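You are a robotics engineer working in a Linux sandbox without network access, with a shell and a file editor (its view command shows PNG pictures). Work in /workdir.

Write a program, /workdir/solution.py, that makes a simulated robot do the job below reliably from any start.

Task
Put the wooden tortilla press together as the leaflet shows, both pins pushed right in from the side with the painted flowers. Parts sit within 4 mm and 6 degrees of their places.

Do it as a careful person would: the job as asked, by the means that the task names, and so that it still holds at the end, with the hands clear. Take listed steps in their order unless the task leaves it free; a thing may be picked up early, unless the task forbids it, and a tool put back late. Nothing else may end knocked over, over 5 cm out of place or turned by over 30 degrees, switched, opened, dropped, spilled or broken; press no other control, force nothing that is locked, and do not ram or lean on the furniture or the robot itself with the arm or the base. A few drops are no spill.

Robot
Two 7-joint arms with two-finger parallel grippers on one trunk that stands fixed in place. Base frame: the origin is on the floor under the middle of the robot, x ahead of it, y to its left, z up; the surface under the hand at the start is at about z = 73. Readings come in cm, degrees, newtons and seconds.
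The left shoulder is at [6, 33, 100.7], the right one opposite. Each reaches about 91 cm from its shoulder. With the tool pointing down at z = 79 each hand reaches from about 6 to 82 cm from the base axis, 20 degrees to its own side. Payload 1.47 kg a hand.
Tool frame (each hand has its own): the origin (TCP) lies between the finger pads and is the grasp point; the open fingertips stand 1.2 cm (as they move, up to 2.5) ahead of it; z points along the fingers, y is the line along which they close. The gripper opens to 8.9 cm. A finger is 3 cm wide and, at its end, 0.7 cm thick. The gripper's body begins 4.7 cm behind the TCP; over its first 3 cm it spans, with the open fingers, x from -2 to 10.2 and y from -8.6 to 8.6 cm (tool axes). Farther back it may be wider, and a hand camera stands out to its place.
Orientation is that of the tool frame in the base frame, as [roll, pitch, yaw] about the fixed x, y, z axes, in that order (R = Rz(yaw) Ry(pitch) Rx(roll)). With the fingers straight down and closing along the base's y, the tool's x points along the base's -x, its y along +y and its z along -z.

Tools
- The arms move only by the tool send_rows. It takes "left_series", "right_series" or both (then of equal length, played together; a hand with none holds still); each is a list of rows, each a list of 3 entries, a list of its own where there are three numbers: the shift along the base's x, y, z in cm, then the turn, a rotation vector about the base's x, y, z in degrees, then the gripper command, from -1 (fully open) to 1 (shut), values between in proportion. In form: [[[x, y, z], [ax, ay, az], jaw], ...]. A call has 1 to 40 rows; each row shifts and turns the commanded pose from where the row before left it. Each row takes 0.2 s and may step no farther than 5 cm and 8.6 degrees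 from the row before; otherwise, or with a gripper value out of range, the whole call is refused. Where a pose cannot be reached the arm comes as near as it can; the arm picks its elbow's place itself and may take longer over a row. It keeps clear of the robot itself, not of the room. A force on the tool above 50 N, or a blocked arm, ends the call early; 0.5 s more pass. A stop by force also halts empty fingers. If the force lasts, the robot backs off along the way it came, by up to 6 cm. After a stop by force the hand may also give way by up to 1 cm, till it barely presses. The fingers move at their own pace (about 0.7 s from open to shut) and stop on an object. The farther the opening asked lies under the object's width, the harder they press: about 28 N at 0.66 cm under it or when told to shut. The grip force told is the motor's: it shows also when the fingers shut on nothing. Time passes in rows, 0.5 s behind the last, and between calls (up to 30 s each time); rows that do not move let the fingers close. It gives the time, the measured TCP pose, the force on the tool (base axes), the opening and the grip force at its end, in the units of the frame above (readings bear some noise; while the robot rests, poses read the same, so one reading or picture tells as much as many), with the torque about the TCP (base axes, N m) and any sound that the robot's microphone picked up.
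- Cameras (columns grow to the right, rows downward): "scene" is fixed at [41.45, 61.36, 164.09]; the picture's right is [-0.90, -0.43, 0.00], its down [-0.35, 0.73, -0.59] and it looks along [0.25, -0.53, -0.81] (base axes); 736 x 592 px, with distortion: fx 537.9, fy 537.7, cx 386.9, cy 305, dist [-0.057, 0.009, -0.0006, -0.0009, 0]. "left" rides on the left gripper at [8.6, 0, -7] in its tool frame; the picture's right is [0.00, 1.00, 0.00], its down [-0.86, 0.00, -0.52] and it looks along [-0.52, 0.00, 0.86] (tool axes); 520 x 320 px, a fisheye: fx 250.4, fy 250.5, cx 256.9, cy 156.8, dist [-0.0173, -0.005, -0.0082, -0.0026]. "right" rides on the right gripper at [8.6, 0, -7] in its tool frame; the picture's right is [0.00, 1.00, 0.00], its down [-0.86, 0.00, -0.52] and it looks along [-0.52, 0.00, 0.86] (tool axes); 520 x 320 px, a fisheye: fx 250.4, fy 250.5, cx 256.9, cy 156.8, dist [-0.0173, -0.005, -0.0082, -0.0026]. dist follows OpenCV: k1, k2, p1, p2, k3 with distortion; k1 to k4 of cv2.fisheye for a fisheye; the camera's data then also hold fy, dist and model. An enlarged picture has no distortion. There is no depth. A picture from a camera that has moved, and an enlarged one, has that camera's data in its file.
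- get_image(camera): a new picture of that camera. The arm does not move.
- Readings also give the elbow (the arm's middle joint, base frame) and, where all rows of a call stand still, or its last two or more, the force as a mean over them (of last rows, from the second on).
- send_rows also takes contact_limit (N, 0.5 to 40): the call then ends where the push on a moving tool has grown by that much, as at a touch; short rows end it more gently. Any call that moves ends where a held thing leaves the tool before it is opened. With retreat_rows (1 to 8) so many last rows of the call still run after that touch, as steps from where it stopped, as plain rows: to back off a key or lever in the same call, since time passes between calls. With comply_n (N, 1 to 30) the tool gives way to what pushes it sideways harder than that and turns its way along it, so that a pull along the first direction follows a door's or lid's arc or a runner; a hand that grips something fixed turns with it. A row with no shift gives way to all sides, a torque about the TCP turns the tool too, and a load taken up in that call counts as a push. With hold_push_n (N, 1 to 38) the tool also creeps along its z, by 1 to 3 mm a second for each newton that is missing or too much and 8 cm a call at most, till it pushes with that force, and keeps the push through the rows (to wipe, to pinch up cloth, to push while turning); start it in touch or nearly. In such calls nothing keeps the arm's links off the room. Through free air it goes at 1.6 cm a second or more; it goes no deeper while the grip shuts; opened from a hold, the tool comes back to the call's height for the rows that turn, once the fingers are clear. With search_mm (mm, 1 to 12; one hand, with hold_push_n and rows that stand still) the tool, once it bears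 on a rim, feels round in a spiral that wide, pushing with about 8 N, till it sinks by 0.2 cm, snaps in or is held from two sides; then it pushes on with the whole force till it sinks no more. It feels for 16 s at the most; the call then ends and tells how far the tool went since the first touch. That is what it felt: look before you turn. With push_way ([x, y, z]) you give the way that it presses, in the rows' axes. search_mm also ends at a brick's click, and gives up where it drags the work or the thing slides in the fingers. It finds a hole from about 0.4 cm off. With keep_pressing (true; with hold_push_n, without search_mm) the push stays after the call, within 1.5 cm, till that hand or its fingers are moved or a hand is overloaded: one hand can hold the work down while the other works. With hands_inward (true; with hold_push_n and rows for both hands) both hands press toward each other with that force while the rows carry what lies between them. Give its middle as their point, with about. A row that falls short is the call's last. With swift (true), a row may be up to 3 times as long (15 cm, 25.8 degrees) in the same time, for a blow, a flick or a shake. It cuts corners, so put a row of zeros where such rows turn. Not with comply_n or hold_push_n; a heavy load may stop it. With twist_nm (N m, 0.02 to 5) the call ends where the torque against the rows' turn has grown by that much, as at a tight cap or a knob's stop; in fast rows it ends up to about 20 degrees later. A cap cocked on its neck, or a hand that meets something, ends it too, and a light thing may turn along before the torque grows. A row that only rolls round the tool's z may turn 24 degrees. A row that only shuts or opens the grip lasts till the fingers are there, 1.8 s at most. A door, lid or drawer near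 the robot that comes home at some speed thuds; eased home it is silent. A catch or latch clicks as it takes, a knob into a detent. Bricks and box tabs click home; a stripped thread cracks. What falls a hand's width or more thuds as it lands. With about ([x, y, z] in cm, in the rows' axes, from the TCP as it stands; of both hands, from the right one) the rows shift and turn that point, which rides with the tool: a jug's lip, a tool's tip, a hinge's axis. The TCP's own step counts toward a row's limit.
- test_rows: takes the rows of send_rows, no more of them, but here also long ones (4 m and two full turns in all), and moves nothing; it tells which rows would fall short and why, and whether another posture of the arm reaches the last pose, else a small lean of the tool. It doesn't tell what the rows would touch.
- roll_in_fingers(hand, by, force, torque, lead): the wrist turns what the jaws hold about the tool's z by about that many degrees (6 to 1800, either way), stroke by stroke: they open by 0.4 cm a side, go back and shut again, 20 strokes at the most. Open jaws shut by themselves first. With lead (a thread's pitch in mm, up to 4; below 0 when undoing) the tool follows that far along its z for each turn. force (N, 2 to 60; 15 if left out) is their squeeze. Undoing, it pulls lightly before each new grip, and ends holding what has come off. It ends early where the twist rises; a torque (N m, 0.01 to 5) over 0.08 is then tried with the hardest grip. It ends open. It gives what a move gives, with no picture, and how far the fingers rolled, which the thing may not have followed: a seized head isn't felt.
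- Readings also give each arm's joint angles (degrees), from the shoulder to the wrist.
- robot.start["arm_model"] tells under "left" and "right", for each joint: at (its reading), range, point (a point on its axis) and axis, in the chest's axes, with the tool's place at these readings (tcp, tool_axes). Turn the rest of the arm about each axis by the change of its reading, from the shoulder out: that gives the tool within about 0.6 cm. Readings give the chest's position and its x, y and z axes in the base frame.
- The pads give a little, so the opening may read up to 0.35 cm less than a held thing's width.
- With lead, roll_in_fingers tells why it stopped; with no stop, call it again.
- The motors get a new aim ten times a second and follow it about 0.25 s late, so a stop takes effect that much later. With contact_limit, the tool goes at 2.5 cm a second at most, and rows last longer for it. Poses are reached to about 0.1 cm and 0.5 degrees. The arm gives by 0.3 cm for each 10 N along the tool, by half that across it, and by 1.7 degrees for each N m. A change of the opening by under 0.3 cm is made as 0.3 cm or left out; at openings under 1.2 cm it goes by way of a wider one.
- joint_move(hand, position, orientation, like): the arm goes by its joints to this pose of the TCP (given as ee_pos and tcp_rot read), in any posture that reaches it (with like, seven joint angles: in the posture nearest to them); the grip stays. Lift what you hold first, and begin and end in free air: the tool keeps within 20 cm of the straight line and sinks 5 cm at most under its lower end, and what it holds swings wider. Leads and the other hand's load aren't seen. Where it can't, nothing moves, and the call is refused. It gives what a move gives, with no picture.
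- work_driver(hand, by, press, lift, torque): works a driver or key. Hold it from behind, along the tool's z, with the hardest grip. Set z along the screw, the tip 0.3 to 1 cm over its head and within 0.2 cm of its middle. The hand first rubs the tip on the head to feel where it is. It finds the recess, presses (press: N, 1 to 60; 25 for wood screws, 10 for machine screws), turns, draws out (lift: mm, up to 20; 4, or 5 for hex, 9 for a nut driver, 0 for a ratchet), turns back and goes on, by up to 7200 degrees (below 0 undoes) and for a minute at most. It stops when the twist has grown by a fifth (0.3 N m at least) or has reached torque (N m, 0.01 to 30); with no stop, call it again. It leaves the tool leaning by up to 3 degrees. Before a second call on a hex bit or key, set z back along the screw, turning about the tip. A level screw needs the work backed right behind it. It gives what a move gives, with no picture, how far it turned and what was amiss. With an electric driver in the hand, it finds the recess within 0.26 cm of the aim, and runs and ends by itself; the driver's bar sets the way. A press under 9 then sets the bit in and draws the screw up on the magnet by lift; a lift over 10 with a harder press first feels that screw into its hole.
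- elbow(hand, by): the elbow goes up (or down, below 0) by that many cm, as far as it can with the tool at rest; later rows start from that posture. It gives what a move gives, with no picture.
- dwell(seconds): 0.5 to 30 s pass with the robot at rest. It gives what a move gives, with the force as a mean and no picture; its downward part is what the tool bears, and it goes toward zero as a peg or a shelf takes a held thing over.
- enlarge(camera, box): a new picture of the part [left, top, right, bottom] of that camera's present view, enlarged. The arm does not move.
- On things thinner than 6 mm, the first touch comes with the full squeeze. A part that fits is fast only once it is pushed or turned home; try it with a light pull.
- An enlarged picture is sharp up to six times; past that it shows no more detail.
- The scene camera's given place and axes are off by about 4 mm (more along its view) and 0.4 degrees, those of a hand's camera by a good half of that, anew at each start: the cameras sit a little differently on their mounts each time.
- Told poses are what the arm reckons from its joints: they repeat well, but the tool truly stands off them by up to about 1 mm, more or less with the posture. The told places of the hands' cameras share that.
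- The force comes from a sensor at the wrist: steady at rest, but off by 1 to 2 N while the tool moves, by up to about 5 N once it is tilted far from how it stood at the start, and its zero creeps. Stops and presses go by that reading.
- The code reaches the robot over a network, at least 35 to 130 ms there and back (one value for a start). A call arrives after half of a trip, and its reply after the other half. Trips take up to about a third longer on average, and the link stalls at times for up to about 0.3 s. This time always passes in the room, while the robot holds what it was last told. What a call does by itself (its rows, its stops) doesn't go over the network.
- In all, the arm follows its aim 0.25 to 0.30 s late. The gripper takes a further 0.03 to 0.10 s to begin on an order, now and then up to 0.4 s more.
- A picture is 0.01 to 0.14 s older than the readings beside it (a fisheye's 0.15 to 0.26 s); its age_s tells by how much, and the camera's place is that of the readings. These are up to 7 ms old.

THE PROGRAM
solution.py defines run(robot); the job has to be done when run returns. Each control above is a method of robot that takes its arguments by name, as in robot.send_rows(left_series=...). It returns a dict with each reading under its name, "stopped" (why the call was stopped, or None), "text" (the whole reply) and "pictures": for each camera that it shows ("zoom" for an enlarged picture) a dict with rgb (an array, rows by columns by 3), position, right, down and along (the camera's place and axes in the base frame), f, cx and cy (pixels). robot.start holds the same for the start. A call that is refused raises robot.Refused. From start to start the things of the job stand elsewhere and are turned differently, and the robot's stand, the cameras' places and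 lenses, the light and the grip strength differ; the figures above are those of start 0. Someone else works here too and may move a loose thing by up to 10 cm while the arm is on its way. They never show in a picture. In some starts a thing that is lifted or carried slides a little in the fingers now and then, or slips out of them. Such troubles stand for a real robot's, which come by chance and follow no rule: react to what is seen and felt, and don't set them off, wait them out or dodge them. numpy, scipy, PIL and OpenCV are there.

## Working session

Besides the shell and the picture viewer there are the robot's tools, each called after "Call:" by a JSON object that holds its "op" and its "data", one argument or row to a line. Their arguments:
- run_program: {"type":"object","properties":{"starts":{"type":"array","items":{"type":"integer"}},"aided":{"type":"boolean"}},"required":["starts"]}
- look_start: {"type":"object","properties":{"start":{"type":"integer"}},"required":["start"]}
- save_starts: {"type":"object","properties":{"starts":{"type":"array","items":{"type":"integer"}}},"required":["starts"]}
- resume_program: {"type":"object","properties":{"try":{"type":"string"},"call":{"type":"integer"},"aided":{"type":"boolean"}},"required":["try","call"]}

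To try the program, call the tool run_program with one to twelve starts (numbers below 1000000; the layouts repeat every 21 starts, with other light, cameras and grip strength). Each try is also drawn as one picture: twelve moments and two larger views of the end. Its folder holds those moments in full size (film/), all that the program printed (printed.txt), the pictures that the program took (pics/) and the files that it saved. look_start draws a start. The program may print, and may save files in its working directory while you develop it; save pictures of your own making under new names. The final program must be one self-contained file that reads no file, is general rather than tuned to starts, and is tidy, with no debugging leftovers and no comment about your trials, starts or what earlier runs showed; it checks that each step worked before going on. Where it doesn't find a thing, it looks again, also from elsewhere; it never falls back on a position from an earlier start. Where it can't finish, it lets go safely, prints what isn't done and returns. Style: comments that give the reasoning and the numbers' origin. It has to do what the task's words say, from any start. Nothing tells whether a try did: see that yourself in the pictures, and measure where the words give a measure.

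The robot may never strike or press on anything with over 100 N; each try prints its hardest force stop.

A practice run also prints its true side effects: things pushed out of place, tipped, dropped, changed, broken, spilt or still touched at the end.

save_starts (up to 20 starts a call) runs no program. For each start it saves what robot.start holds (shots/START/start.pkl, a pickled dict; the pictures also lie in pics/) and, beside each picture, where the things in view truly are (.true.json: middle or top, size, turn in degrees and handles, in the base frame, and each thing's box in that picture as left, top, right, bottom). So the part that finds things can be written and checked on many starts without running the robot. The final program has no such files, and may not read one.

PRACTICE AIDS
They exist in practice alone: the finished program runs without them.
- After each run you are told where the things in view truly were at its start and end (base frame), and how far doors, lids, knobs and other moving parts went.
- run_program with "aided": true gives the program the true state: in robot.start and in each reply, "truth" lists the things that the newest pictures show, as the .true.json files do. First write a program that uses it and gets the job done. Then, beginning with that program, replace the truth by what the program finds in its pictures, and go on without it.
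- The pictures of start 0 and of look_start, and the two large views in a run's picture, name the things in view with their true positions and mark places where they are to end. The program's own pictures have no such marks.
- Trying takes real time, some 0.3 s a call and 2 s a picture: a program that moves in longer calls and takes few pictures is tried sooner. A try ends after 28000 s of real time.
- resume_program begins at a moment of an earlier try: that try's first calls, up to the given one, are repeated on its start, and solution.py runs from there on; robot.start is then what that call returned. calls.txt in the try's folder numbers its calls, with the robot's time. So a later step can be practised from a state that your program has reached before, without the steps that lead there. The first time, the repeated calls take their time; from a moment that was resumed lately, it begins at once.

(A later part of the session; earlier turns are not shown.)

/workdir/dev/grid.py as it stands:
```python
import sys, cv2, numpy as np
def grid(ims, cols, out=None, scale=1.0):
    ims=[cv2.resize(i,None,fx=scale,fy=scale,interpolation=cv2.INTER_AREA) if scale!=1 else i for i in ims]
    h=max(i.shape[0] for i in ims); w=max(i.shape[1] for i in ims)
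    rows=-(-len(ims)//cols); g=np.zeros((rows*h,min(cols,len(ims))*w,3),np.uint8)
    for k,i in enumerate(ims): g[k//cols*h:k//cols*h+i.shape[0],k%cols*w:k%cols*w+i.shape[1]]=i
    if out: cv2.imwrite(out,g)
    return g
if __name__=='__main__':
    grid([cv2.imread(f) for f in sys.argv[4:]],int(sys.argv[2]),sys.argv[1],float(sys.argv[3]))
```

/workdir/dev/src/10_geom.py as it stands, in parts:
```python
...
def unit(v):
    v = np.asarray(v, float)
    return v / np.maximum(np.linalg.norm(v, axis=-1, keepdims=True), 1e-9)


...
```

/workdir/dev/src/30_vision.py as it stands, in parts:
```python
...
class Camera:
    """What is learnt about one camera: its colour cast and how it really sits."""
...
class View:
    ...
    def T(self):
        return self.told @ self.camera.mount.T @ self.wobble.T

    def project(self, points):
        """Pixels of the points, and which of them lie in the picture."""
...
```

```bash
cd /workdir; cat dev/src/65_plan.py dev/src/70_job.py; cat dev/dbg.py dev/truth.py dev/x_truth.py dev/show.sh dev/build.py dev/sub.py
```

```text
# --------------------------------------------------------------------------
# Choosing the hand and the grasp, with stopovers where no one grasp will do
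# --------------------------------------------------------------------------

HOVER = 7.0               # the hand looks from this far above its grasp
REGRASP = 2.5             # what a stopover costs, on the scale of Arm.strain
MAX_TILT = 55
# Places (x, y) from the base: on the table and the board before it, and on the base itself.
STOPOVERS = [(x, -31) for x in (-24, -12, 0, 12, 24)] + [(-26, -9), (-20, -14.5), (-6, -14.5), (8, -14.5), (0, 0)]
OUT_OF_THE_WAY = [(x, y) for x in (-38, -27, 27, 38) for y in (-25, -31)]


class Move:
    """One hand takes a part and puts it somewhere: into the press, if step is set."""

    def __init__(self, cost, part, arm, grasp, to, step):
        self.cost, self.part, self.arm, self.grasp, self.to, self.step = cost, part, arm, grasp, to, step


class Planner:
    def __init__(self, bench):
        self.bench, self.arms = bench, bench.rig.arms
        self.failures = []        # (arm, tool pose) that didn't work; their like costs more

    def next_move(self, step):
        """The first move towards doing the step; it may be one that clears the way."""
        bench = self.bench
        goals = [bench.press @ step.goal @ twin for twin in step.kind.twins]
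        parts = [part for part in bench.loose_parts() if part.kind is step.kind]
        move = self.cheapest(parts, goals, step)
        if move is None:
            near = [apply(T, step.kind.shape.middle) for T in goals[:1] + [part.T for part in parts]]
            for other in sorted(bench.loose_parts(), key=lambda other: np.linalg.norm(
                    near - apply(other.T, other.shape.middle), axis=1).min()):
                if self.cheapest([part for part in parts if part is not other], goals, step, other):
                    move = move or self.cheapest([other], self.resting(other, OUT_OF_THE_WAY), None)
        if move is None:
            raise Trouble(f"there is no way to take the {step.kind.name}")
        return move

    def cheapest(self, parts, goals, step, ignored=None):
        best = None
        for stopovers in ([], STOPOVERS):
            for part in parts:
                limit = best.cost if best else np.inf
                if limit > REGRASP * (1 + bool(stopovers)):
                    best = self.search(part, goals, self.resting(part, stopovers), step, ignored, limit) or best
        return best

    def resting(self, part, places):
        """The poses in which the part could be left at these places."""
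        bench, shape, found = self.bench, part.shape, []
        things = bench.things(part)
        for place, rest, yaw in itertools.product(places, part.kind.rests, range(0, 360, 30)):
            T = bench.site @ pose((*place, 0), Z * yaw) @ rest @ pose(-shape.middle)
            corners = apply(T, shape.corners)
            levels = bench.level(corners + 1.5 * unit(corners - apply(T, shape.middle)))
            T = shifted(T, (levels[0] - corners[:, 2].min()) * Z)
            if np.ptp(levels) < 0.1 and not rest[2, 3] and min(clearances(shape, T, things)) > 2.4:
                found.append(T)
        return found

    def effort(self, part, stop):
        """The cost of holding the part at a stop, for each arm and grasp, neighbours aside."""
        grasps = part.kind.grasps
        tools = stop @ np.array([grasp.T for grasp in grasps])
        tilt = np.degrees(np.arccos(-tools[:, 2, 2].clip(-1, 1)))
        lowest = (stop[2] @ np.array([grasp.outline for grasp in grasps])).min(1)
        usable = np.flatnonzero((tilt < MAX_TILT) & (lowest > self.bench.level([apply(stop, part.shape.middle)]) + 0.2))
        cost, tools = np.full((2, len(grasps)), np.inf), tools[usable]
        for k, arm in enumerate(self.arms if len(usable) else ()):
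            strain = np.maximum(arm.strain(tools), arm.strain(pose(HOVER * Z) @ tools))
            cost[k, usable] = strain + (tilt[usable] / 40) ** 2 + [grasps[i].cost / 2 for i in usable]
            for T in (T for failed, T in self.failures if failed is arm):
                cost[k, usable] += 3 * (np.abs(tools - T) < [0.3, 0.3, 0.3, 3]).all((1, 2))
        return cost.ravel()

    def crowding(self, part, stop, grasp, step=None, ignored=None):
        """The cost of the neighbours along the hand's way in and out; infinite if it would touch."""
        bench, hand, tool = self.bench, hand_shape(grasp.width + SLACK), stop @ grasp.T
        offsets = [height * Z for height in np.arange(0, HOVER + 1, 2.4)]
        if step:
            offsets += [bench.press[:3, :3] @ step.way * -back for back in (2, 5, step.stroke + 2)]
        if min(clearances(hand, tool, bench.floors())) < 0.2:
            return np.inf
        room, things = 2.0, bench.things(part, ignored)
        for offset in offsets:
            room = min(room, *clearances(hand, shifted(tool, offset), things))
            if room < 0.35:
                return np.inf
        return 0.3 / room - 0.15

    def search(self, part, goals, stopovers, step, ignored, limit):
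        """The first move of the cheapest chain, if that costs less than the limit.
        Neighbours are slow to check, so only the best chain's are, till it holds."""
        grasps, stops = part.kind.grasps, [part.T] + goals + stopovers
        last = np.isin(np.arange(len(stops)), 1 + np.arange(len(goals)))
        cost = np.array([self.effort(part, stop) for stop in stops])
        cost[last] += np.tile([grasp.fitting if step else 0 for grasp in grasps], 2)
        checked = set()
        while len(checked) < 1500:
            remaining = np.where(last, 0, np.inf)
            for _ in range(3 if stopovers else 1):
                arriving = cost + remaining[:, None]
                leaving = cost + arriving.min(0) + REGRASP
                remaining = np.where(last, 0, leaving.min(1))
            if remaining[0] >= limit:
                break
            chain, stop = [], 0
            while not last[stop]:
                hold = leaving[stop].argmin()
                chain.append((stop, hold))
                stop = arriving[:, hold].argmin()
                chain.append((stop, hold))
            if checked.issuperset(chain):
                stop, hold = chain[1]
                return Move(remaining[0], part, self.arms[hold // len(grasps)], grasps[hold % len(grasps)],
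                            stops[stop], step if last[stop] else None)
            for stop, hold in set(chain) - checked:
                both = hold % len(grasps) + np.array([0, len(grasps)])
                cost[stop, both] += self.crowding(part, stops[stop], grasps[both[0]], step if last[stop] else None, ignored)
                checked.update((stop, k) for k in both)
        return None


# --------------------------------------------------------------------------
# The job
# --------------------------------------------------------------------------

TOUCH = 6.0               # N; well over the 1 to 2 N that the sensor is off in motion


class Job:
    def __init__(self, robot):
        self.rig = Rig(robot)
        self.bench = Bench(self.rig)
        self.planner = Planner(self.bench)

    def do(self, step):
        while not any(part.step is step for part in self.bench.parts):
            move = self.planner.next_move(step)
            self.bench.park(self.rig.other(move.arm))
            if self.pick(move):
                self.install(move) if move.step else self.put_down(move)

    def pick(self, move):
        """Takes the part, unless a closer look calls for a new plan."""
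        bench, arm, part, grasp = self.bench, move.arm, move.part, move.grasp
        planned = part.T
        bench.travel(arm, shifted(part.T @ grasp.T, HOVER * Z), grasp.width + SLACK)
        view = self.rig.look(arm.name)
        bench.confirm([view, self.rig.look("scene")])
        if any(other.T is None for other in bench.parts):
            raise Trouble("a part has been moved")
        estimate = loose(part.shape, part.T, (0.3, 0.3, 0.08), (1, 1, 5))
        fit([view], [estimate], bench.screens(part), 0.4)
        if estimate.support < SEEN_WELL:
            part.T = None
            raise Trouble(f"the {part.kind.name} isn't where it was")
        part.T = estimate.T
        bench.settle(part)
        if gap(planned @ grasp.T, part.T @ grasp.T)[0] > 0.6:
            return False
        tool = part.T @ grasp.T
        arm.go(shifted(tool, (HOVER - 1) * Z))
        if arm.go(tool, contact_limit=TOUCH):
            raise Trouble(f"the fingers touched something on their way to the {part.kind.name}")
        arm.fingers(0)
        arm.load, arm.grip = part, inv(grasp.T)
        self.check_hold(move)
        arm.go(shifted(tool, (HOVER - 3) * Z))
        self.check_hold(move)
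        self.see_load(arm, [self.rig.look(arm.name)])
        return True

    def check_hold(self, move):
        # The pads give by up to 0.35 cm.
        if not -0.5 < move.arm.opening - move.grasp.width < 0.25:
            raise Trouble(f"the {move.part.kind.name} isn't in the fingers as it should be")

    def see_load(self, arm, views):
        """Fits the held part, from where it was and from where it may have slid to."""
        part, tool, others = arm.load, arm.T, self.bench.screens(arm.load)
        best = None
        for slide in (0, 0.5, 1.0, 1.5, 2.0, -0.5):
            # The pads centre and square the part; it can only slide and turn between them.
            held = Estimate(shifted(tool @ arm.grip, -slide * Z), (0.2, 0.05, 0.3), (0.6, 2, 0.6),
                            apply(inv(arm.grip), Z), tool[:3, :3], part.shape)
            fit(views, [held], others, 0.3)
            if best is None or held.support > best.support + 0.01:
                best = held
            if best.support > 0.93:
                break
        arm.grip = inv(tool) @ best.T
        return best

    def measure(self, arm, step, part):
        """Fits the part and the press in the same close-ups, from above and from the side:
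        their distance then owes nothing to how the cameras or the arms really stand.
        Gives the part's estimate and those of the parts at its hinge."""
        bench, rig = self.bench, self.rig
        screens = bench.things(part)
        hinge = apply(bench.press @ step.goal, [(x, y, z) for x in (-3, 3) for y in (-4, 4) for z in (-step.goal[2, 3], 2)])
        skin = apply(part.T, part.shape.skin)
        near = skin[np.linalg.norm(part.shape.skin, axis=1) < (5 if part.shape.radius > 10 else 10)]
        side = rig.zoom(rig.other(arm), np.vstack([hinge, skin, apply(bench.press, BASE.corners)]))
        views = [rig.look(arm.name), rig.zoom(arm, np.vstack([hinge, near])), side]
        base = loose(BASE, bench.press, (0.3, 0.3, 0.1), (0.2, 0.2, 1))
        fit(views, [base], screens + [(part.shape, part.T)], 0.5, [side.wobble])
        bench.move_press(base.T)
        estimate = self.see_load(arm, views) if arm.load else loose(part.shape, part.T, 0.3, 3)
        others = {other: loose(other.shape, other.T, 0.07, 0.7) for other in bench.hinge(step)}
        fit(views, [estimate, *others.values()], bench.screens(part, *others), 0.2 if arm.load else 0.4)
        if arm.load:
            arm.grip = inv(arm.T) @ estimate.T
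        self.last = views, base
        return estimate, others

    def put_down(self, move):
        arm = move.arm
        self.bench.travel(arm, shifted(move.to @ inv(arm.grip), 3 * Z))
        self.see_load(arm, [self.rig.look(arm.name)])
        arm.go(shifted(move.to @ inv(arm.grip), -0.3 * Z), step=0.3, contact_limit=4)
        self.let_go(move)
        self.bench.settle(move.part)

    def let_go(self, move, back=0 * Z):
        arm = move.arm
        move.part.T = arm.T @ arm.grip
        arm.load = None
        arm.fingers(move.grasp.width + SLACK)
        arm.follow(glide(arm.T, shifted(arm.T, back), 1) + glide(shifted(arm.T, back), shifted(arm.T, back + HOVER * Z), 1.5))

    def install(self, move):
        bench, arm, step, part = self.bench, move.arm, move.step, move.part
        way, place, play = bench.press[:3, :3] @ step.way, inv(bench.press) @ move.to, np.zeros(3)

        def tool(back):
            return shifted(bench.press @ shifted(place, play) @ inv(arm.grip), -back * way)

        def measure():
            _, others = self.measure(arm, step, part)
            if step.kind not in (SHORT, TALL):
                offsets = [bench.press[:3, :3].T @ (estimate.T - other.T)[:3, 3] for other, estimate in others.items()]
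                play[:2] = np.mean(offsets, 0)[:2]

        bench.travel(arm, shifted(tool(step.stroke + 2), (3 + 2 * way[2]) * Z))
        for _ in range(3):
            measure()
            back, entry = tool(step.stroke + 2), tool(step.stroke + 0.6)
            if np.linalg.norm(np.cross(way, ((entry - arm.T) @ arm.grip @ np.r_[step.tip, 1])[:3])) < 0.06 and gap(arm.T, entry)[0] < 0.3:
                break
            arm.follow(glide(arm.T, back, 1.5, 4) + glide(back, entry, 0.5) + [entry], contact_limit=TOUCH)
        else:
            measure()
        if step.kind in (SHORT, TALL):
            arm.follow([shifted(tool(step.stroke + 0.2 - 0.022 * k), apply(turned(Z, 45 * k), 0.03 * min(k, 32 - k, 4) * X))
                        for k in range(33)], contact_limit=8)
        arm.go(tool(-0.2), 0.3, contact_limit=8)
        measure()
        left = (tool(0) - arm.T)[:3, 3] @ way
        if left > 0.3:
            raise Trouble(f"the {step.text} stopped {left:.2f} short")
        self.let_go(move, -way * [1, 1, 0])
        part.T, part.step = bench.press @ place, step
        self.measure(arm, step, part)


def run(robot):
    job = Job(robot)
    job.bench.survey()
    for step in STEPS:
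        job.do(step)
    for arm in job.rig.arms:
        job.bench.park(arm)


# ======================= DEV ONLY =======================
import pickle, time, traceback
np.set_printoptions(precision=2,suppress=True,linewidth=200)
LOG=open('log.txt','w'); NPIC=[0]
def log(*a): print(*a,file=LOG,flush=True)
def draw(view,bodies,hide,scale=1):
    im=cv2.resize(view.picture['rgb'][:,:,::-1],None,fx=scale,fy=scale,interpolation=cv2.INTER_CUBIC)
    for shape,T in bodies:
        if len(shape.points):
            e=Edges(view,loose(shape,T,1,1),hide,0.05)
            if not e.count: continue
            good=((np.abs(e.misses()[0])<np.hypot(0.05*e.scale,.9)[:,None])*e.weight).max(1)>.15
            for u,g in zip(e.pixels,good): cv2.circle(im,(int((u[0]+.5)*scale),int((u[1]+.5)*scale)),0,(0,255,0) if g else (255,0,255),-1)
    return im
def sheet(views,bodies,name):
    ims=[draw(v,bodies,bodies) for v in views]; h=max(i.shape[0] for i in ims)
    NPIC[0]+=1; f=f'd{NPIC[0]:03d}_{name}.jpg'
    cv2.imwrite(f,np.hstack([np.pad(i,((0,h-i.shape[0]),(0,0),(0,0))) for i in ims]),[1,93]); return f
def p6(T): return np.r_[T[:3,3],rotvec(T)]
class Spy:
    def __init__(s,r): s.r=r; s.start=r.start; s.Refused=r.Refused; s.n=0; s.truth={}
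    def __getattr__(s,name):
        def call(**k):
            s.n+=1; r=getattr(s.r,name)(**k)
            if r.get('truth'): s.truth=r['truth']
            if name not in('get_image','enlarge','test_rows'):
                h=k.get('hand') or ('left' if 'left_series' in k else 'right'); rows=k.get(h+'_series',[])
                o={a:b for a,b in k.items() if 'series' not in a}
                extra=[l for l in r['text'].split('\n') if not l.startswith(('left_','right_','time','chest','left joints','right joints'))]
                log(f"   #{s.n} t{r['time']:.0f} {name} {h[0]} n{len(rows)} {o} at",np.array(r[h+'_ee_pos']),'F',np.array(r[h+'_ft_force']),'M',np.array(r[h+'_moment']),'w',r[h+'_gripper_width'],'J',np.array(r[h+'_joint angles']).round().astype(int),'STOP' if r['stopped'] else '',' | '.join(extra)[:300])
            elif name=='test_rows' and 'fall short' in r['text']: log('   test_rows:',r['text'][:300])
            return r
        return call
def wrap_method(cls,name,after=None,before=None):
    f=getattr(cls,name)
    def g(self,*a,**k):
        if before: before(self,*a,**k)
        r=f(self,*a,**k)
        if after: after(self,r,*a,**k)
        return r
    setattr(cls,name,g)
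CUR={}
def after_plan(self,m,step):
    CUR['move']=m
    log(f"== {step.text}: {m.part.kind.name} {m.arm.name} cost {m.cost-REGRASP:.1f} w{m.grasp.width} from",m.part.T[:3,3],'to',m.to[:3,3],'final' if m.step else 'stopover','tilt %.0f'%angle_between((m.part.T@m.grasp.T)[:3,2],-Z))
wrap_method(Planner,'next_move',after_plan)
def off6(b,step,T):
    D=inv(b.press@step.goal)@T
    return p6(D@(turned(Z,180) if D[0,0]<0 else SAME))
def after_measure(self,r,arm,step,part):
    held,others=r; views,base=self.last; b=self.bench; m=CUR['move']
    f=sheet(views,b.screens(part,*others)+[(e.shape,e.T) for e in (held,*others.values())],'meas')
    log(f"  meas {f[:4]} sup {held.support:.2f}/{held.seen:.0f} base {base.support:.2f}",*(['slip',p6(arm.grip@m.grasp.T)] if arm.load else []),'off',off6(b,step,held.T),*[off6(b,p.step,e.T)[:3] for p,e in others.items()])
wrap_method(Job,'measure',after_measure)
wrap_method(Job,'pick',lambda self,r,m: r and log('  picked slip',p6(m.arm.grip@m.grasp.T)))
wrap_method(Bench,'confirm',lambda self,r,views: log('  confirm',sheet(views[-2:],self.screens(),'conf'),[(p.kind.name[:2],round(float(p.estimate.support),2),int(p.estimate.seen)) for p in self.parts if p.step is None and hasattr(p,'estimate') and p.estimate]))
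_run=run
def run(robot):
    t0=time.process_time()
    try: _run(Spy(robot))
    except Exception as e:
        log(traceback.format_exc()); print('EXC',repr(e))
    log('cpu',time.process_time()-t0)
# poses from the practice aid's truth
def pose_from_truth(t,shape):
    yaw=t['yaw']; c=np.array(t['centre'],float)
    if 'post' in t['name'] and t['tilt']>45: R=turned(Z,yaw)@turned(X,90)
    else: R=turned(Z,yaw)
    return shifted(R@pose(-shape.middle),c)
def bench_from_truth(b,truth):
    pins=sorted([t for t in truth if 'pin' in t['name']],key=lambda t:-t['centre'][1])
    c=pins[0]['centre']; b.site=b.press=pose((c[0]+11.6,c[1]+20.1,77.3),Z*-90)
    left=list(truth)
    for p in b.parts:
        n=p.kind.name.split()[0]; t=[t for t in left if n in t['name']][0]; left.remove(t)
        p.T=pose_from_truth(t,p.shape)
def _survey(self):
    b=self; spy=b.rig.robot
    truth=[t for t in spy.start['truth']]
    bench_from_truth(b,truth)
    for p in b.parts: b.settle(p)
    views=list(b.rig.wide.values())
    b.park(b.rig.left)
    for arm in b.rig.arms[::-1]:
        b.travel(arm,tool_pose((52,14*arm.side,97),20*arm.side)); views.append(b.rig.look(arm.name)); b.park(arm)
    views.append(b.rig.look('scene')); views=views[3:]
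    board=[(x,y,BOARD_Z) for x in range(-34,35) for y in range(-18,15)]
    learn_white(views,apply(b.site,board),b.screens(),0.5)
    b.calibrate(views,0.5)
    for p in b.parts: b.settle(p)
Bench.survey=_survey
#!/bin/bash
# show.sh run [from-pattern] : compact log
sed -n "/${2:-==}/,\$p" /workdir/runs/$1/log.txt | sed -E 's/send_rows //; s/ \{\}//; s/ +/ /g; s/\[ /[/g; s/ \]/]/g; s/the force on the tool changed by as much.*/TOUCH/; s/ spread \[[^]]*\]//; s/ M \[[^]]*\]//; s/ J \[[^]]*\]//' | cut -c1-${3:-260}
#!/usr/bin/env python3
# build.py [extra files...] : concatenates src/*.py (+ experiment files) into solution.py
import glob,sys
open('/workdir/solution.py','w').write(''.join(open(f).read() for f in sorted(glob.glob('/workdir/dev/src/*.py'))+sys.argv[1:]))
def sub(p,*pairs):
    p='/workdir/dev/src/'+p; s=open(p).read()
    for a,b in zip(pairs[::2],pairs[1::2]):
        assert s.count(a)==1,(p,a,s.count(a)); s=s.replace(a,b)
    open(p,'w').write(s)
def between(p,a,b,new):
    p='/workdir/dev/src/'+p; s=open(p).read(); i=s.index(a); j=s.index(b,i) if b else len(s)
    open(p,'w').write(s[:i]+new+s[j:])
```

```bash
cd /workdir; ls runs | tail -20; ls runs/014_start5 runs/014_start5/pics | head -120; dev/show.sh 014_start5 "plate's pin" 230
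```

```text
007_start1
007_start10
007_start11
007_start12
007_start13
007_start2
007_start3
007_start5
007_start6
007_start7
007_start9
008_start3
009_start3
010_start3
011_start3
012_start3
013_start3
013_start5
014_start3
014_start5
runs/014_start5:
calls.txt
d001_conf.jpg
d002_meas.jpg
d003_meas.jpg
d004_meas.jpg
d005_meas.jpg
d006_conf.jpg
d007_meas.jpg
d008_meas.jpg
d009_meas.jpg
d010_meas.jpg
d011_meas.jpg
d012_meas.jpg
d013_conf.jpg
d014_meas.jpg
d015_meas.jpg
d016_meas.jpg
d017_meas.jpg
d018_conf.jpg
d019_meas.jpg
d020_meas.jpg
d021_meas.jpg
film
film.png
log.txt
pics
printed.txt
solution.py

runs/014_start5/pics:
000_left.json
000_left.png
000_right.json
000_right.png
000_scene.json
000_scene.png
008_right.json
008_right.png
018_left.json
018_left.png
023_scene.json
023_scene.png
028_right.json
028_right.png
029_scene.json
029_scene.png
035_right.json
035_right.png
039_zoom.json
039_zoom.png
040_right.json
040_right.png
041_zoom.json
041_zoom.png
043_zoom.json
043_zoom.png
044_right.json
044_right.png
045_zoom.json
045_zoom.png
049_zoom.json
049_zoom.png
050_right.json
050_right.png
051_zoom.json
051_zoom.png
055_zoom.json
055_zoom.png
056_right.json
056_right.png
057_zoom.json
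057_zoom.png
061_right.json
061_right.png
062_scene.json
062_scene.png
068_right.json
068_right.png
072_zoom.json
072_zoom.png
073_right.json
073_right.png
074_zoom.json
074_zoom.png
076_zoom.json
076_zoom.png
077_right.json
077_right.png
078_zoom.json
078_zoom.png
080_zoom.json
080_zoom.png
081_right.json
081_right.png
082_zoom.json
082_zoom.png
085_zoom.json
085_zoom.png
086_right.json
086_right.png
087_zoom.json
087_zoom.png
091_zoom.json
091_zoom.png
092_right.json
092_right.png
093_zoom.json
093_zoom.png
096_zoom.json
096_zoom.png
097_right.json
097_right.png
098_zoom.json
098_zoom.png
107_left.json
107_left.png
108_scene.json
108_scene.png
113_left.json
== plate's pin: pin left cost 1.1 w2.3 from [51.14 -20.34 75.63] to [62.17 10.96 80.74] final tilt 15
 #117 t203 l n40 at [49.32 -19.15 88.99] F [-0.4 -0.1 0.1] w 3.55 
 #118 t205 l n6 at [48.46 -20.25 84.09] F [-0.5 -0.1 -0.1] w 3.55 
 confirm d018_conf.jpg [('pi', 0.93, 8), ('ta', 0.92, 23), ('ta', 0.93, 33), ('le', 0.95, 76), ('pi', 0.92, 8)]
 #121 t207 l n2 at [48.61 -20.32 83.21] F [0.1 0.1 -0.5] w 3.55 
 #122 t210 l n6 {'contact_limit': 6.0} at [48.58 -20.27 77.1] F [-0.3 -0.1 -0.4] w 3.55 
 #123 t211 l n1 at [48.58 -20.22 77.07] F [0.4 1.3 -0.4] w 2.24 
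 #124 t212 l n4 at [48.48 -20.31 81.08] F [-0.1 -0.1 -1.3] w 2.24 
 picked slip [0.31 -0.03 -0.43 -0.12 -0.84 -0.58]
 #127 t216 l n14 at [50.1 10.98 84.93] F [-0.5 -0.2 -0.9] w 2.24 
 meas d019 sup 0.86/11 base 0.64 slip [0.37 -0.04 -0.54 -0.24 -0.36 -0.93] off [0.04 -10.3 3.1 -0.83 -0.06 0.12] [-0.11 -0. 0.08] [-0.1 -0.03 0.07] [0.01 -0.04 0.07]
 #131 t220 l n7 {'contact_limit': 6.0} at [51.9 11.09 81.9] F [-0.2 0. -0.9] w 2.24 
 meas d020 sup 0.92/11 base 0.54 slip [0.32 -0.02 -0.53 -0.24 -0.4 -0.88] off [0.05 -8.51 0.03 -0. -0.15 0.3] [-0. -0.03 0.05] [0.02 -0.1 0.05] [0.09 -0.09 0.05]
 #135 t227 l n30 {'contact_limit': 8} at [59.74 11.09 82.11] F [-1.7 -0.2 1.8] w 2.24 STOP stopped in row 28 (left hand): TOUCH
 meas d021 sup 0.75/11 base 0.58 slip [0.44 -0.03 -0.49 -0.21 -1.82 -0.83] off [0.05 -0.6 0.27 1.31 -0.18 0.2] [0.08 0.12 0.16] [0.02 0.03 0.07] [0.12 0.16 0.08]
Traceback (most recent call last):
 File "solution.py", line 1558, in run
 try: _run(Spy(robot))
 ~~~~^^^^^^^^^^^^
 File "solution.py", line 1494, in run
 job.do(step)
 ~~~~~~^^^^^^
 File "solution.py", line 1365, in do
 self.install(move) if move.step else self.put_down(move)
 ~~~~~~~~~~~~^^^^^^
 File "solution.py", line 1484, in install
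 raise Trouble(f"the {step.text} stopped {left:.2f} short")
<run_path>.Trouble: the plate's pin stopped 0.72 short

cpu 10.964774138
```

```bash
cd /workdir; ls runs/014_start5/pics | tail -32 | tr '\n' ' '; python3 -c "
import cv2,numpy as np
a=cv2.imread('runs/014_start5/d020_meas.jpg'); print(a.shape)
cv2.imwrite('/tmp/a.png',cv2.resize(a[:,520:1040],None,fx=2,fy=2,interpolation=cv2.INTER_CUBIC))
"; cat dev/offline.py dev/lib.py; cat shots/5/pics/*scene*.true.json | head -c 2500
```

```text
128_zoom.json 128_zoom.png 132_zoom.json 132_zoom.png 133_left.json 133_left.png 134_zoom.json 134_zoom.png 139_left.json 139_left.png 140_scene.json 140_scene.png 145_left.json 145_left.png 149_zoom.json 149_zoom.png 150_left.json 150_left.png 151_zoom.json 151_zoom.png 153_zoom.json 153_zoom.png 154_left.json 154_left.png 155_zoom.json 155_zoom.png 157_zoom.json 157_zoom.png 158_left.json 158_left.png 159_zoom.json 159_zoom.png (520, 1560, 3)
exec(open('/workdir/dev/lib.py').read())
class Fake:
    def __init__(s,start): s.start=start
def load_survey(path):
    start,log=pickle.load(open(path,'rb'))
    rig=Rig(Fake(start)); views=[]
    for n,p,st in log:
        rig.state=st; views.append(rig.view(n,p))
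    return rig,views,start
def truth_of(s):
    t={}
    for f in glob.glob(f'/workdir/shots/{s}/pics/*.true.json'):
        for x in json.load(open(f))['things']: t[(x['name'],tuple(x['centre']))]=x
    return list(t.values())
def report(name,shape,e,truth):
    c=apply(e.T,shape.middle)
    t=min([t for t in truth if name in t['name'] and 'board' not in t['name']],key=lambda t:np.linalg.norm(t['centre']-c),default=None)
    print(f"  {name:6s} sup {e.support:.2f} seen {e.seen:5.0f}",c,f"yaw {heading(e.T[:3,0]):.1f} tilt {angle_between(e.T[:3,2],Z):.1f}", *(['err',c-t['centre'],f"dyaw {wrap(2*(heading(e.T[:3,0])-t['yaw']))/2:.1f} t{t['tilt']}"] if t else []))
import glob, pickle, json, sys, time
sys.path.insert(0,'/workdir/dev')
from grid import grid
for f in sorted(glob.glob('/workdir/dev/src/*.py')): exec(compile(open(f).read(),f,'exec'))
np.set_printoptions(precision=2,suppress=True,linewidth=170)
def draw(view,bodies,hide=None,scale=1,col=(0,255,0),im=None):
    if im is None: im=cv2.resize(view.picture['rgb'][:,:,::-1],None,fx=scale,fy=scale,interpolation=cv2.INTER_CUBIC)
    for shape,T in bodies:
        if len(shape.points):
            e=Edges(view,loose(shape,T,1,1),bodies if hide is None else hide,0.05)
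            if not e.count: continue
            good=((np.abs(e.misses()[0])<np.hypot(0.05*e.scale,.9)[:,None])*e.weight).max(1)>.15
            for u,g in zip(e.pixels,good): cv2.circle(im,(int((u[0]+.5)*scale),int((u[1]+.5)*scale)),1 if scale>1 else 0,col if g else (255,0,255),-1)
        else:
            for h in shape.hulls:
                for k,sx in enumerate(h.simplices):
                    for j,nb in enumerate(h.neighbors[k]):
                        if nb>k and h.equations[k,:3]@h.equations[nb,:3]<.99:
                            a,b=h.points[np.delete(sx,j)]; u,ok=view.project(apply(T,np.linspace(a,b,40)))
                            for p in u[ok]: im[int(p[1]*scale),int(p[0]*scale)]=(255,255,0)
    return im
def tool_of(r,h): return pose(r[h+'_ee_pos'],Rotation.from_euler('xyz',r[h+'_tcp_rot'],degrees=True).as_matrix())
{"time_s": 0.0, "things": [{"name": "short post", "centre": [67.7, -20.2, 77.6], "size": [3.0, 1.8, 7.5], "yaw": -90.0, "tilt": 0, "foot_top_z": [73.9, 81.4], "box": [381, 233, 397, 266]}, {"name": "short post", "centre": [70.1, -32.4, 77.6], "size": [3.0, 1.8, 7.5], "yaw": -89.0, "tilt": 0, "foot_top_z": [73.9, 81.4], "box": [409, 185, 426, 218]}, {"name": "tall post", "centre": [76.6, -32.6, 79.0], "size": [3.0, 1.8, 10.2], "yaw": -130.0, "tilt": 0, "foot_top_z": [73.9, 84.1], "box": [385, 161, 402, 198]}, {"name": "tall post", "centre": [77.8, -13.7, 79.0], "size": [3.0, 1.8, 10.2], "yaw": -128.0, "tilt": 0, "foot_top_z": [73.9, 84.1], "box": [317, 222, 338, 257]}, {"name": "wooden press plate", "centre": [65.9, 26.3, 76.3], "size": [21.0, 16.4, 4.8], "yaw": 0.0, "tilt": 0, "foot_top_z": [73.9, 78.7], "box": [155, 372, 288, 505]}, {"name": "wooden press lever", "centre": [42.8, 4.1, 75.0], "size": [29.7, 3.0, 2.6], "yaw": 128.0, "tilt":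 4, "foot_top_z": [73.0, 77.0], "box": [402, 469, 422, 518]}, {"name": "press pin", "centre": [54.1, -20.3, 75.6], "size": [2.3, 2.3, 9.8], "yaw": -90.0, "tilt": 90, "foot_top_z": [74.2, 76.9], "box": [423, 278, 467, 312]}, {"name": "press pin", "centre": [54.1, -27.3, 75.6], "size": [2.3, 2.3, 9.8], "yaw": -90.0, "tilt": 90, "foot_top_z": [74.2, 76.9], "box": [445, 253, 488, 287]}, {"name": "wooden press base", "centre": [65.7, -0.2, 75.6], "size": [29.0, 17.2, 3.4], "yaw": -90.0, "tilt": 0, "foot_top_z": [73.9, 77.3], "box": [242, 251, 414, 424]}, {"name": "press board", "centre": [63.7, -0.2, 74.3], "size": [74.0, 36.0, 2.7], "yaw": -90.0, "tilt": 0, "foot_top_z": [73.0, 75.7], "box": [131, 173, 525, 572]}]}
```

View /tmp/a.png

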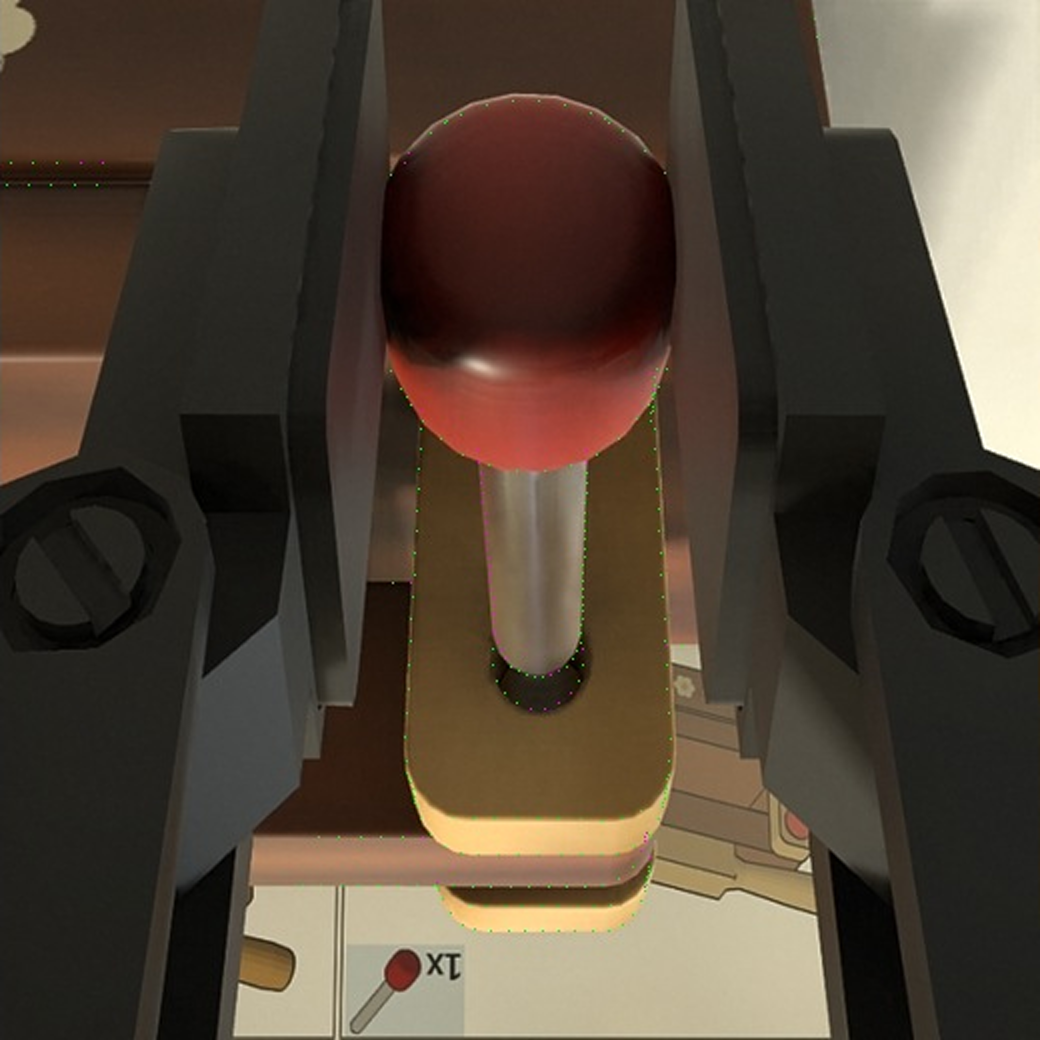

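```bash
cd /workdir; ls dev/*.py; sed -n 1,80p dev/meas.py; python3 - <<'E'
import pickle
d=pickle.load(open('/workdir/runs/004_start19/meas19.pkl','rb'))
print(type(d),len(d))
for x in (d if isinstance(d,list) else d[1] if isinstance(d,tuple) else d.items()):
    print([ (a if isinstance(a,str) else type(a)) for a in x])
E
```

```text
dev/build.py
dev/col.py
dev/dbg.py
dev/grid.py
dev/leaf.py
dev/lib.py
dev/meas.py
dev/mont.py
dev/offline.py
dev/sub.py
dev/t1.py
dev/t2.py
dev/t3.py
dev/t4.py
dev/t5.py
dev/t6.py
dev/t7.py
dev/truth.py
dev/x_survey.py
dev/x_truth.py
# measure the parts' dimensions by a bundle adjustment over close-up pictures
import pickle, sys, json
exec(open('/workdir/dev/src/10_geom.py').read())
from scipy.ndimage import map_coordinates
P=dict(bl=14.5,bw=8.6,bh=3.4,mx=11.3,my=2.5,ml=1.6,mw=1.0,
 pw=1.5,pt=0.9,ptop=1.5,pr=0.8,ph=0.55,sl=7.5,tl=10.2,
 s0=3.1,s1=19.5,sw=8.2,sz0=-3.4,sz1=-1.4,b0=-1.5,b1=19.5,bwid=1.5,bz1=1.4,br=0.7,bhole=0.55,
 l0=-18.,l1=1.5,lw=1.5,lz0=-1.3,lz1=1.3,lr=0.7,lhole=0.55,lend=28.2,hz=0.0,r0=1.2,r1=0.95,r2=1.15,r3=1.3,r4=1.25,r5=0.8,
 hl=1.9,hr=1.15,hr0=0.85,hr1=1.03,sr=0.48,tip=7.9,cone=0.5,tr=0.17, dl=37.,dw=18., dh=0.9)
def shapes(P):
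    g=type('g',(),P); S={}
    s=Shape().box((-g.bl,g.bl),(-g.bw,g.bw),(-g.bh,0))
    for i in (-1,1):
        for j in (-1,1):
            s.rim(np.array([[i*g.mx+a*g.ml,j*g.my+b*g.mw,0] for a,b in ((-1,-1),(1,-1),(1,1),(-1,1))]),Z)
    S['base']=s
    for n,L in (('short',g.sl),('tall',g.tl)):
        S[n]=Shape().prism(rounded((-g.pw,g.pw),(g.ptop-L,g.ptop),(0,0,g.pr,g.pr)),-g.pt,g.pt).bore(g.ph,g.pt)
    S['plate']=Shape().box((g.s0,g.s1),(-g.sw,g.sw),(g.sz0,g.sz1)).prism(rounded((g.b0,g.b1),(g.sz1,g.bz1),(g.br,0,g.br,g.br)),-g.bwid,g.bwid).bore(g.bhole,g.bwid)
    h0=-g.l0; hl=g.lend-h0
    S['lever']=Shape().prism(rounded((g.l0,g.l1),(g.lz0,g.lz1),(0,g.lr,g.lr,0)),-g.lw,g.lw).bore(g.lhole,g.lw).lathe([(h0,g.r0),(h0+1.3,g.r1),(h0+4,g.r2),(h0+7.5,g.r3),(g.lend-0.6,g.r4),(g.lend,g.r5)],pose((0,0,g.hz),Z*90))
    S['pin']=Shape().lathe([(-g.hl,g.hr0),(-g.hl+0.3,g.hr),(-0.7,g.hr),(0,g.hr1)]).lathe([(0,g.sr),(g.tip-g.cone,g.sr),(g.tip,g.tr)])
    S['board']=Shape().box((-g.dl,g.dl),(-g.dw,g.dw),(-g.dh,0))
    return S
def tool(r,h): return pose(r[h+'_ee_pos'],Rotation.from_euler('xyz',r[h+'_tcp_rot'],degrees=True).as_matrix())
log=pickle.load(open('/workdir/runs/004_start19/meas19.pkl','rb'))
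views=[]
for h,q in log:
    if 'zoom' not in q['pictures']: continue
    p=q['pictures']['zoom']; T=pose(p['position'],Rotation.from_matrix(np.c_[p['right'],p['down'],p['along']]).as_matrix())
    views.append(dict(h=h,T=T,f=p['f'],c=np.array([p['cx'],p['cy']]),rgb=p['rgb'],img=cv2.GaussianBlur(p['rgb'].astype(np.float32),(0,0),0.8)))
def P0(c,yaw,off): return pose(c,Z*yaw)@pose(off)
objs=[('base',P0((65.7,-.2,77.3),-90,(0,0,0))),('board',P0((63.7,-.2,73.9),-90,(0,0,0))),
 ('short',P0((70.4,-21.9,79.9),-125,(0,0,0))),('short',P0((69.6,-34.9,79.9),149,(0,0,0))),('tall',P0((79.3,-26.2,82.6),-138,(0,0,0))),('tall',P0((75.2,-20.2,82.6),-90,(0,0,0))),
 ('plate',P0((61.9,29.4,77.3),86,(-9,0,0))),('lever',P0((46.3,-2.4,75.2),-62,(13.35,0,0))),('pin',P0((59.1-5,-20.3,75.6),-90,(0,-3.0,0))),('pin',P0((54.1,-27.3,75.6),-90,(0,-3.0,0)))]
names=list(P); hs=['left','right','scene']
nO,nV=len(objs),len(views)
x=np.zeros(len(names)+6*(nO+nV+3))
sig=np.r_[[0.002 if n in('bl','bw','dl','dw') else 0.3 for n in names],np.tile([.3,.3,.3,.01,.01,2],nO),np.tile([.05]*3+[.05]*3,nV),[.25]*6,[.25]*6,[.5]*6]
sig[len(names):len(names)+6]=[.03,.03,.03,.01,.01,.05]
sig[names.index('sr')]=0.002
def D(v): return pose(v[:3],v[3:])
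def state(x):
    p={n:P[n]+x[i] for i,n in enumerate(names)}; y=x[len(names):].reshape(-1,6)
    return p,[o[1]@D(y[i]) for i,o in enumerate(objs)],[v['T']@D(y[nO+nV+hs.index(v['h'])])@D(y[nO+k]*(v['h']!='scene')) for k,v in enumerate(views)]
def proj(v,C,pts):
    q=apply(inv(C),pts); return q[:,:2]/q[:,2:]*v['f']+v['c']
def measure(x,rng):
    p,Ts,Cs=state(x); S={k:s.done(0.15) for k,s in shapes(p).items()}; M=[]
    for k,(v,C) in enumerate(zip(views,Cs)):
        for i,((n,_),T) in enumerate(zip(objs,Ts)):
            s=S[n]; eye=apply(inv(T),C[:3,3]); d=unit(eye-s.points); a=(s.face_a*d).sum(1); b=(s.face_b*d).sum(1)
            rim=~s.face_b.any(1); sharp=(s.face_a*s.face_b).sum(1)<.7
            ok=np.where(rim,a>.25,(a*b<0)|(sharp&(a>0.1)&(b>0.1)))
            if n=='board': ok&=s.points[:,2]>-.01
            idx=np.flatnonzero(ok); w=apply(T,s.points[idx]); z=apply(inv(C),w)[:,2]; idx=idx[z>3]; w=w[z>3]
            u=proj(v,C,w); H,W=v['img'].shape[:2]; ok=(u>8).all(1)&(u[:,0]<W-8)&(u[:,1]<H-8)
            for (m,_),U in zip(objs,Ts): ok&=~S[m].hides(apply(inv(U),C[:3,3]),apply(inv(U),w),-0.03)
            idx,w,u=idx[ok],w[ok],u[ok]
            if not len(idx): continue
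            t=unit(proj(v,C,w+0.01*s.tangent[idx]@T[:3,:3].T)-u); nn=np.c_[-t[:,1],t[:,0]]
            R=int(max(3,(min(rng,.12) if n=='pin' else rng)*v['f']/np.linalg.norm(w-C[:3,3],axis=1).mean())); o=np.arange(-R-1,R+1.1,0.5)
            pr=sum(cv2.remap(v['img'],*[(u[:,None,c]+nn[:,None,c]*o+t[:,None,c]*e).astype(np.float32) for c in (0,1)],cv2.INTER_CUBIC) for e in(-1.5,0,1.5))/3
            g=np.linalg.norm(pr[:,2:]-pr[:,:-2],axis=2); o=o[1:-1]
            j=(g*np.exp(-.5*(o/R*1.3)**2))[:,1:-1].argmax(1)+1; r=np.arange(len(j))
            for _ in range(3): j=np.clip(j+(g[r,j+1]>g[r,j])-1*(g[r,j-1]>g[r,j]),1,len(o)-2)
            den=g[r,j-1]-2*g[r,j]+g[r,j+1]; off=o[j]+0.25*(g[r,j-1]-g[r,j+1])/np.minimum(den,-1e-6)
            dark=(pr.max(2)<32)&(pr[...,0]<pr[...,2]*1.25)
            ok=(g[r,j]>3)&(np.abs(off)<R)&((dark.sum(1)<3)|(n=='base'))
            M.append((k,i,s.index[idx][ok],s.share[idx][ok],nn[ok],(u+nn*off[:,None])[ok]))
    return M
def resid(x,M,L=None):
    p,Ts,Cs=state(x)
    L=L or {k:np.array(s.lines) for k,s in shapes(p).items()}
    out=[]
    for k,i,idx,sh,nn,e in M:
        l=L[objs[i][0]][idx]; out.append(((proj(views[k],Cs[k],apply(Ts[i],l[:,0]+(l[:,1]-l[:,0])*sh[:,None]))-e)*nn).sum(1))
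    return np.concatenate(out),L
for it,rng in enumerate([.6,.5,.4,.3,.2,.15,.1,.1]):
    M=measure(x,rng); r,L=resid(x,M); J=np.zeros((len(r),len(x)),np.float32)
<class 'list'> 39
['left', <class 'dict'>]
['left', <class 'dict'>]
['left', <class 'dict'>]
['left', <class 'dict'>]
['left', <class 'dict'>]
['left', <class 'dict'>]
['left', <class 'dict'>]
['left', <class 'dict'>]
['left', <class 'dict'>]
['left', <class 'dict'>]
['left', <class 'dict'>]
['left', <class 'dict'>]
['left', <class 'dict'>]
['left', <class 'dict'>]
['left', <class 'dict'>]
['right', <class 'dict'>]
['right', <class 'dict'>]
['right', <class 'dict'>]
['right', <class 'dict'>]
['right', <class 'dict'>]
['right', <class 'dict'>]
['right', <class 'dict'>]
['right', <class 'dict'>]
['right', <class 'dict'>]
['right', <class 'dict'>]
['right', <class 'dict'>]
['right', <class 'dict'>]
['right', <class 'dict'>]
['right', <class 'dict'>]
['right', <class 'dict'>]
['right', <class 'dict'>]
['right', <class 'dict'>]
['right', <class 'dict'>]
['scene', <class 'dict'>]
['scene', <class 'dict'>]
['scene', <class 'dict'>]
['scene', <class 'dict'>]
['scene', <class 'dict'>]
['scene', <class 'dict'>]
```

```bash
cd /workdir; export OMP_NUM_THREADS=1 OPENBLAS_NUM_THREADS=1; cat > /tmp/p.py <<'E'
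exec(open('/workdir/dev/lib.py').read())
log=pickle.load(open('/workdir/runs/004_start19/meas19.pkl','rb'))
ims=[]
for k,(h,q) in enumerate(log):
    if 'zoom' not in q['pictures']: continue
    p=q['pictures']['zoom']; v=View(p,Camera(True),[])
    for c in ((50.2,-20.3,75.6),(50.2,-27.3,75.6)):
        u,ok=v.project(np.array([c])); 
        if ok[0]:
            d=np.linalg.norm(np.array(c)-v.T[:3,3]); s=p['f']/d; dirn=unit(np.array(c)-v.T[:3,3])
            print(k,h,c,u[0],'px/cm %.0f'%s,dirn)
            if s>14:
                r=2.2*s; M=np.array([[2*r/400,0,u[0,0]-r],[0,2*r/400,u[0,1]-r]])
                im=cv2.warpAffine(p['rgb'][:,:,::-1].copy(),M,(400,400),flags=cv2.INTER_CUBIC|cv2.WARP_INVERSE_MAP); cv2.putText(im,str(k),(5,20),0,.6,(0,255,0)); ims.append(im)
ims=ims[:8]
while len(ims)%4: ims.append(np.zeros_like(ims[0]))
cv2.imwrite('/tmp/a.png',np.vstack([np.hstack(ims[i:i+4]) for i in range(0,len(ims),4)]))
E
python3 /tmp/p.py
```

```text
16 right (50.2, -20.3, 75.6) [ 75.46 231.42] px/cm 8 [ 0.38 -0.54 -0.75]
16 right (50.2, -27.3, 75.6) [  8.37 231.57] px/cm 7 [ 0.34 -0.67 -0.67]
22 right (50.2, -20.3, 75.6) [375.34  50.1 ] px/cm 36 [ 0.11  0.18 -0.98]
22 right (50.2, -27.3, 75.6) [96.62 49.87] px/cm 35 [ 0.11 -0.21 -0.97]
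24 right (50.2, -20.3, 75.6) [165.9  426.68] px/cm 22 [-0.16 -0.73 -0.67]
37 scene (50.2, -20.3, 75.6) [360.96 518.74] px/cm 36 [ 0.09 -0.23 -0.97]
37 scene (50.2, -27.3, 75.6) [619.15 486.42] px/cm 36 [ 0.09 -0.29 -0.95]
```

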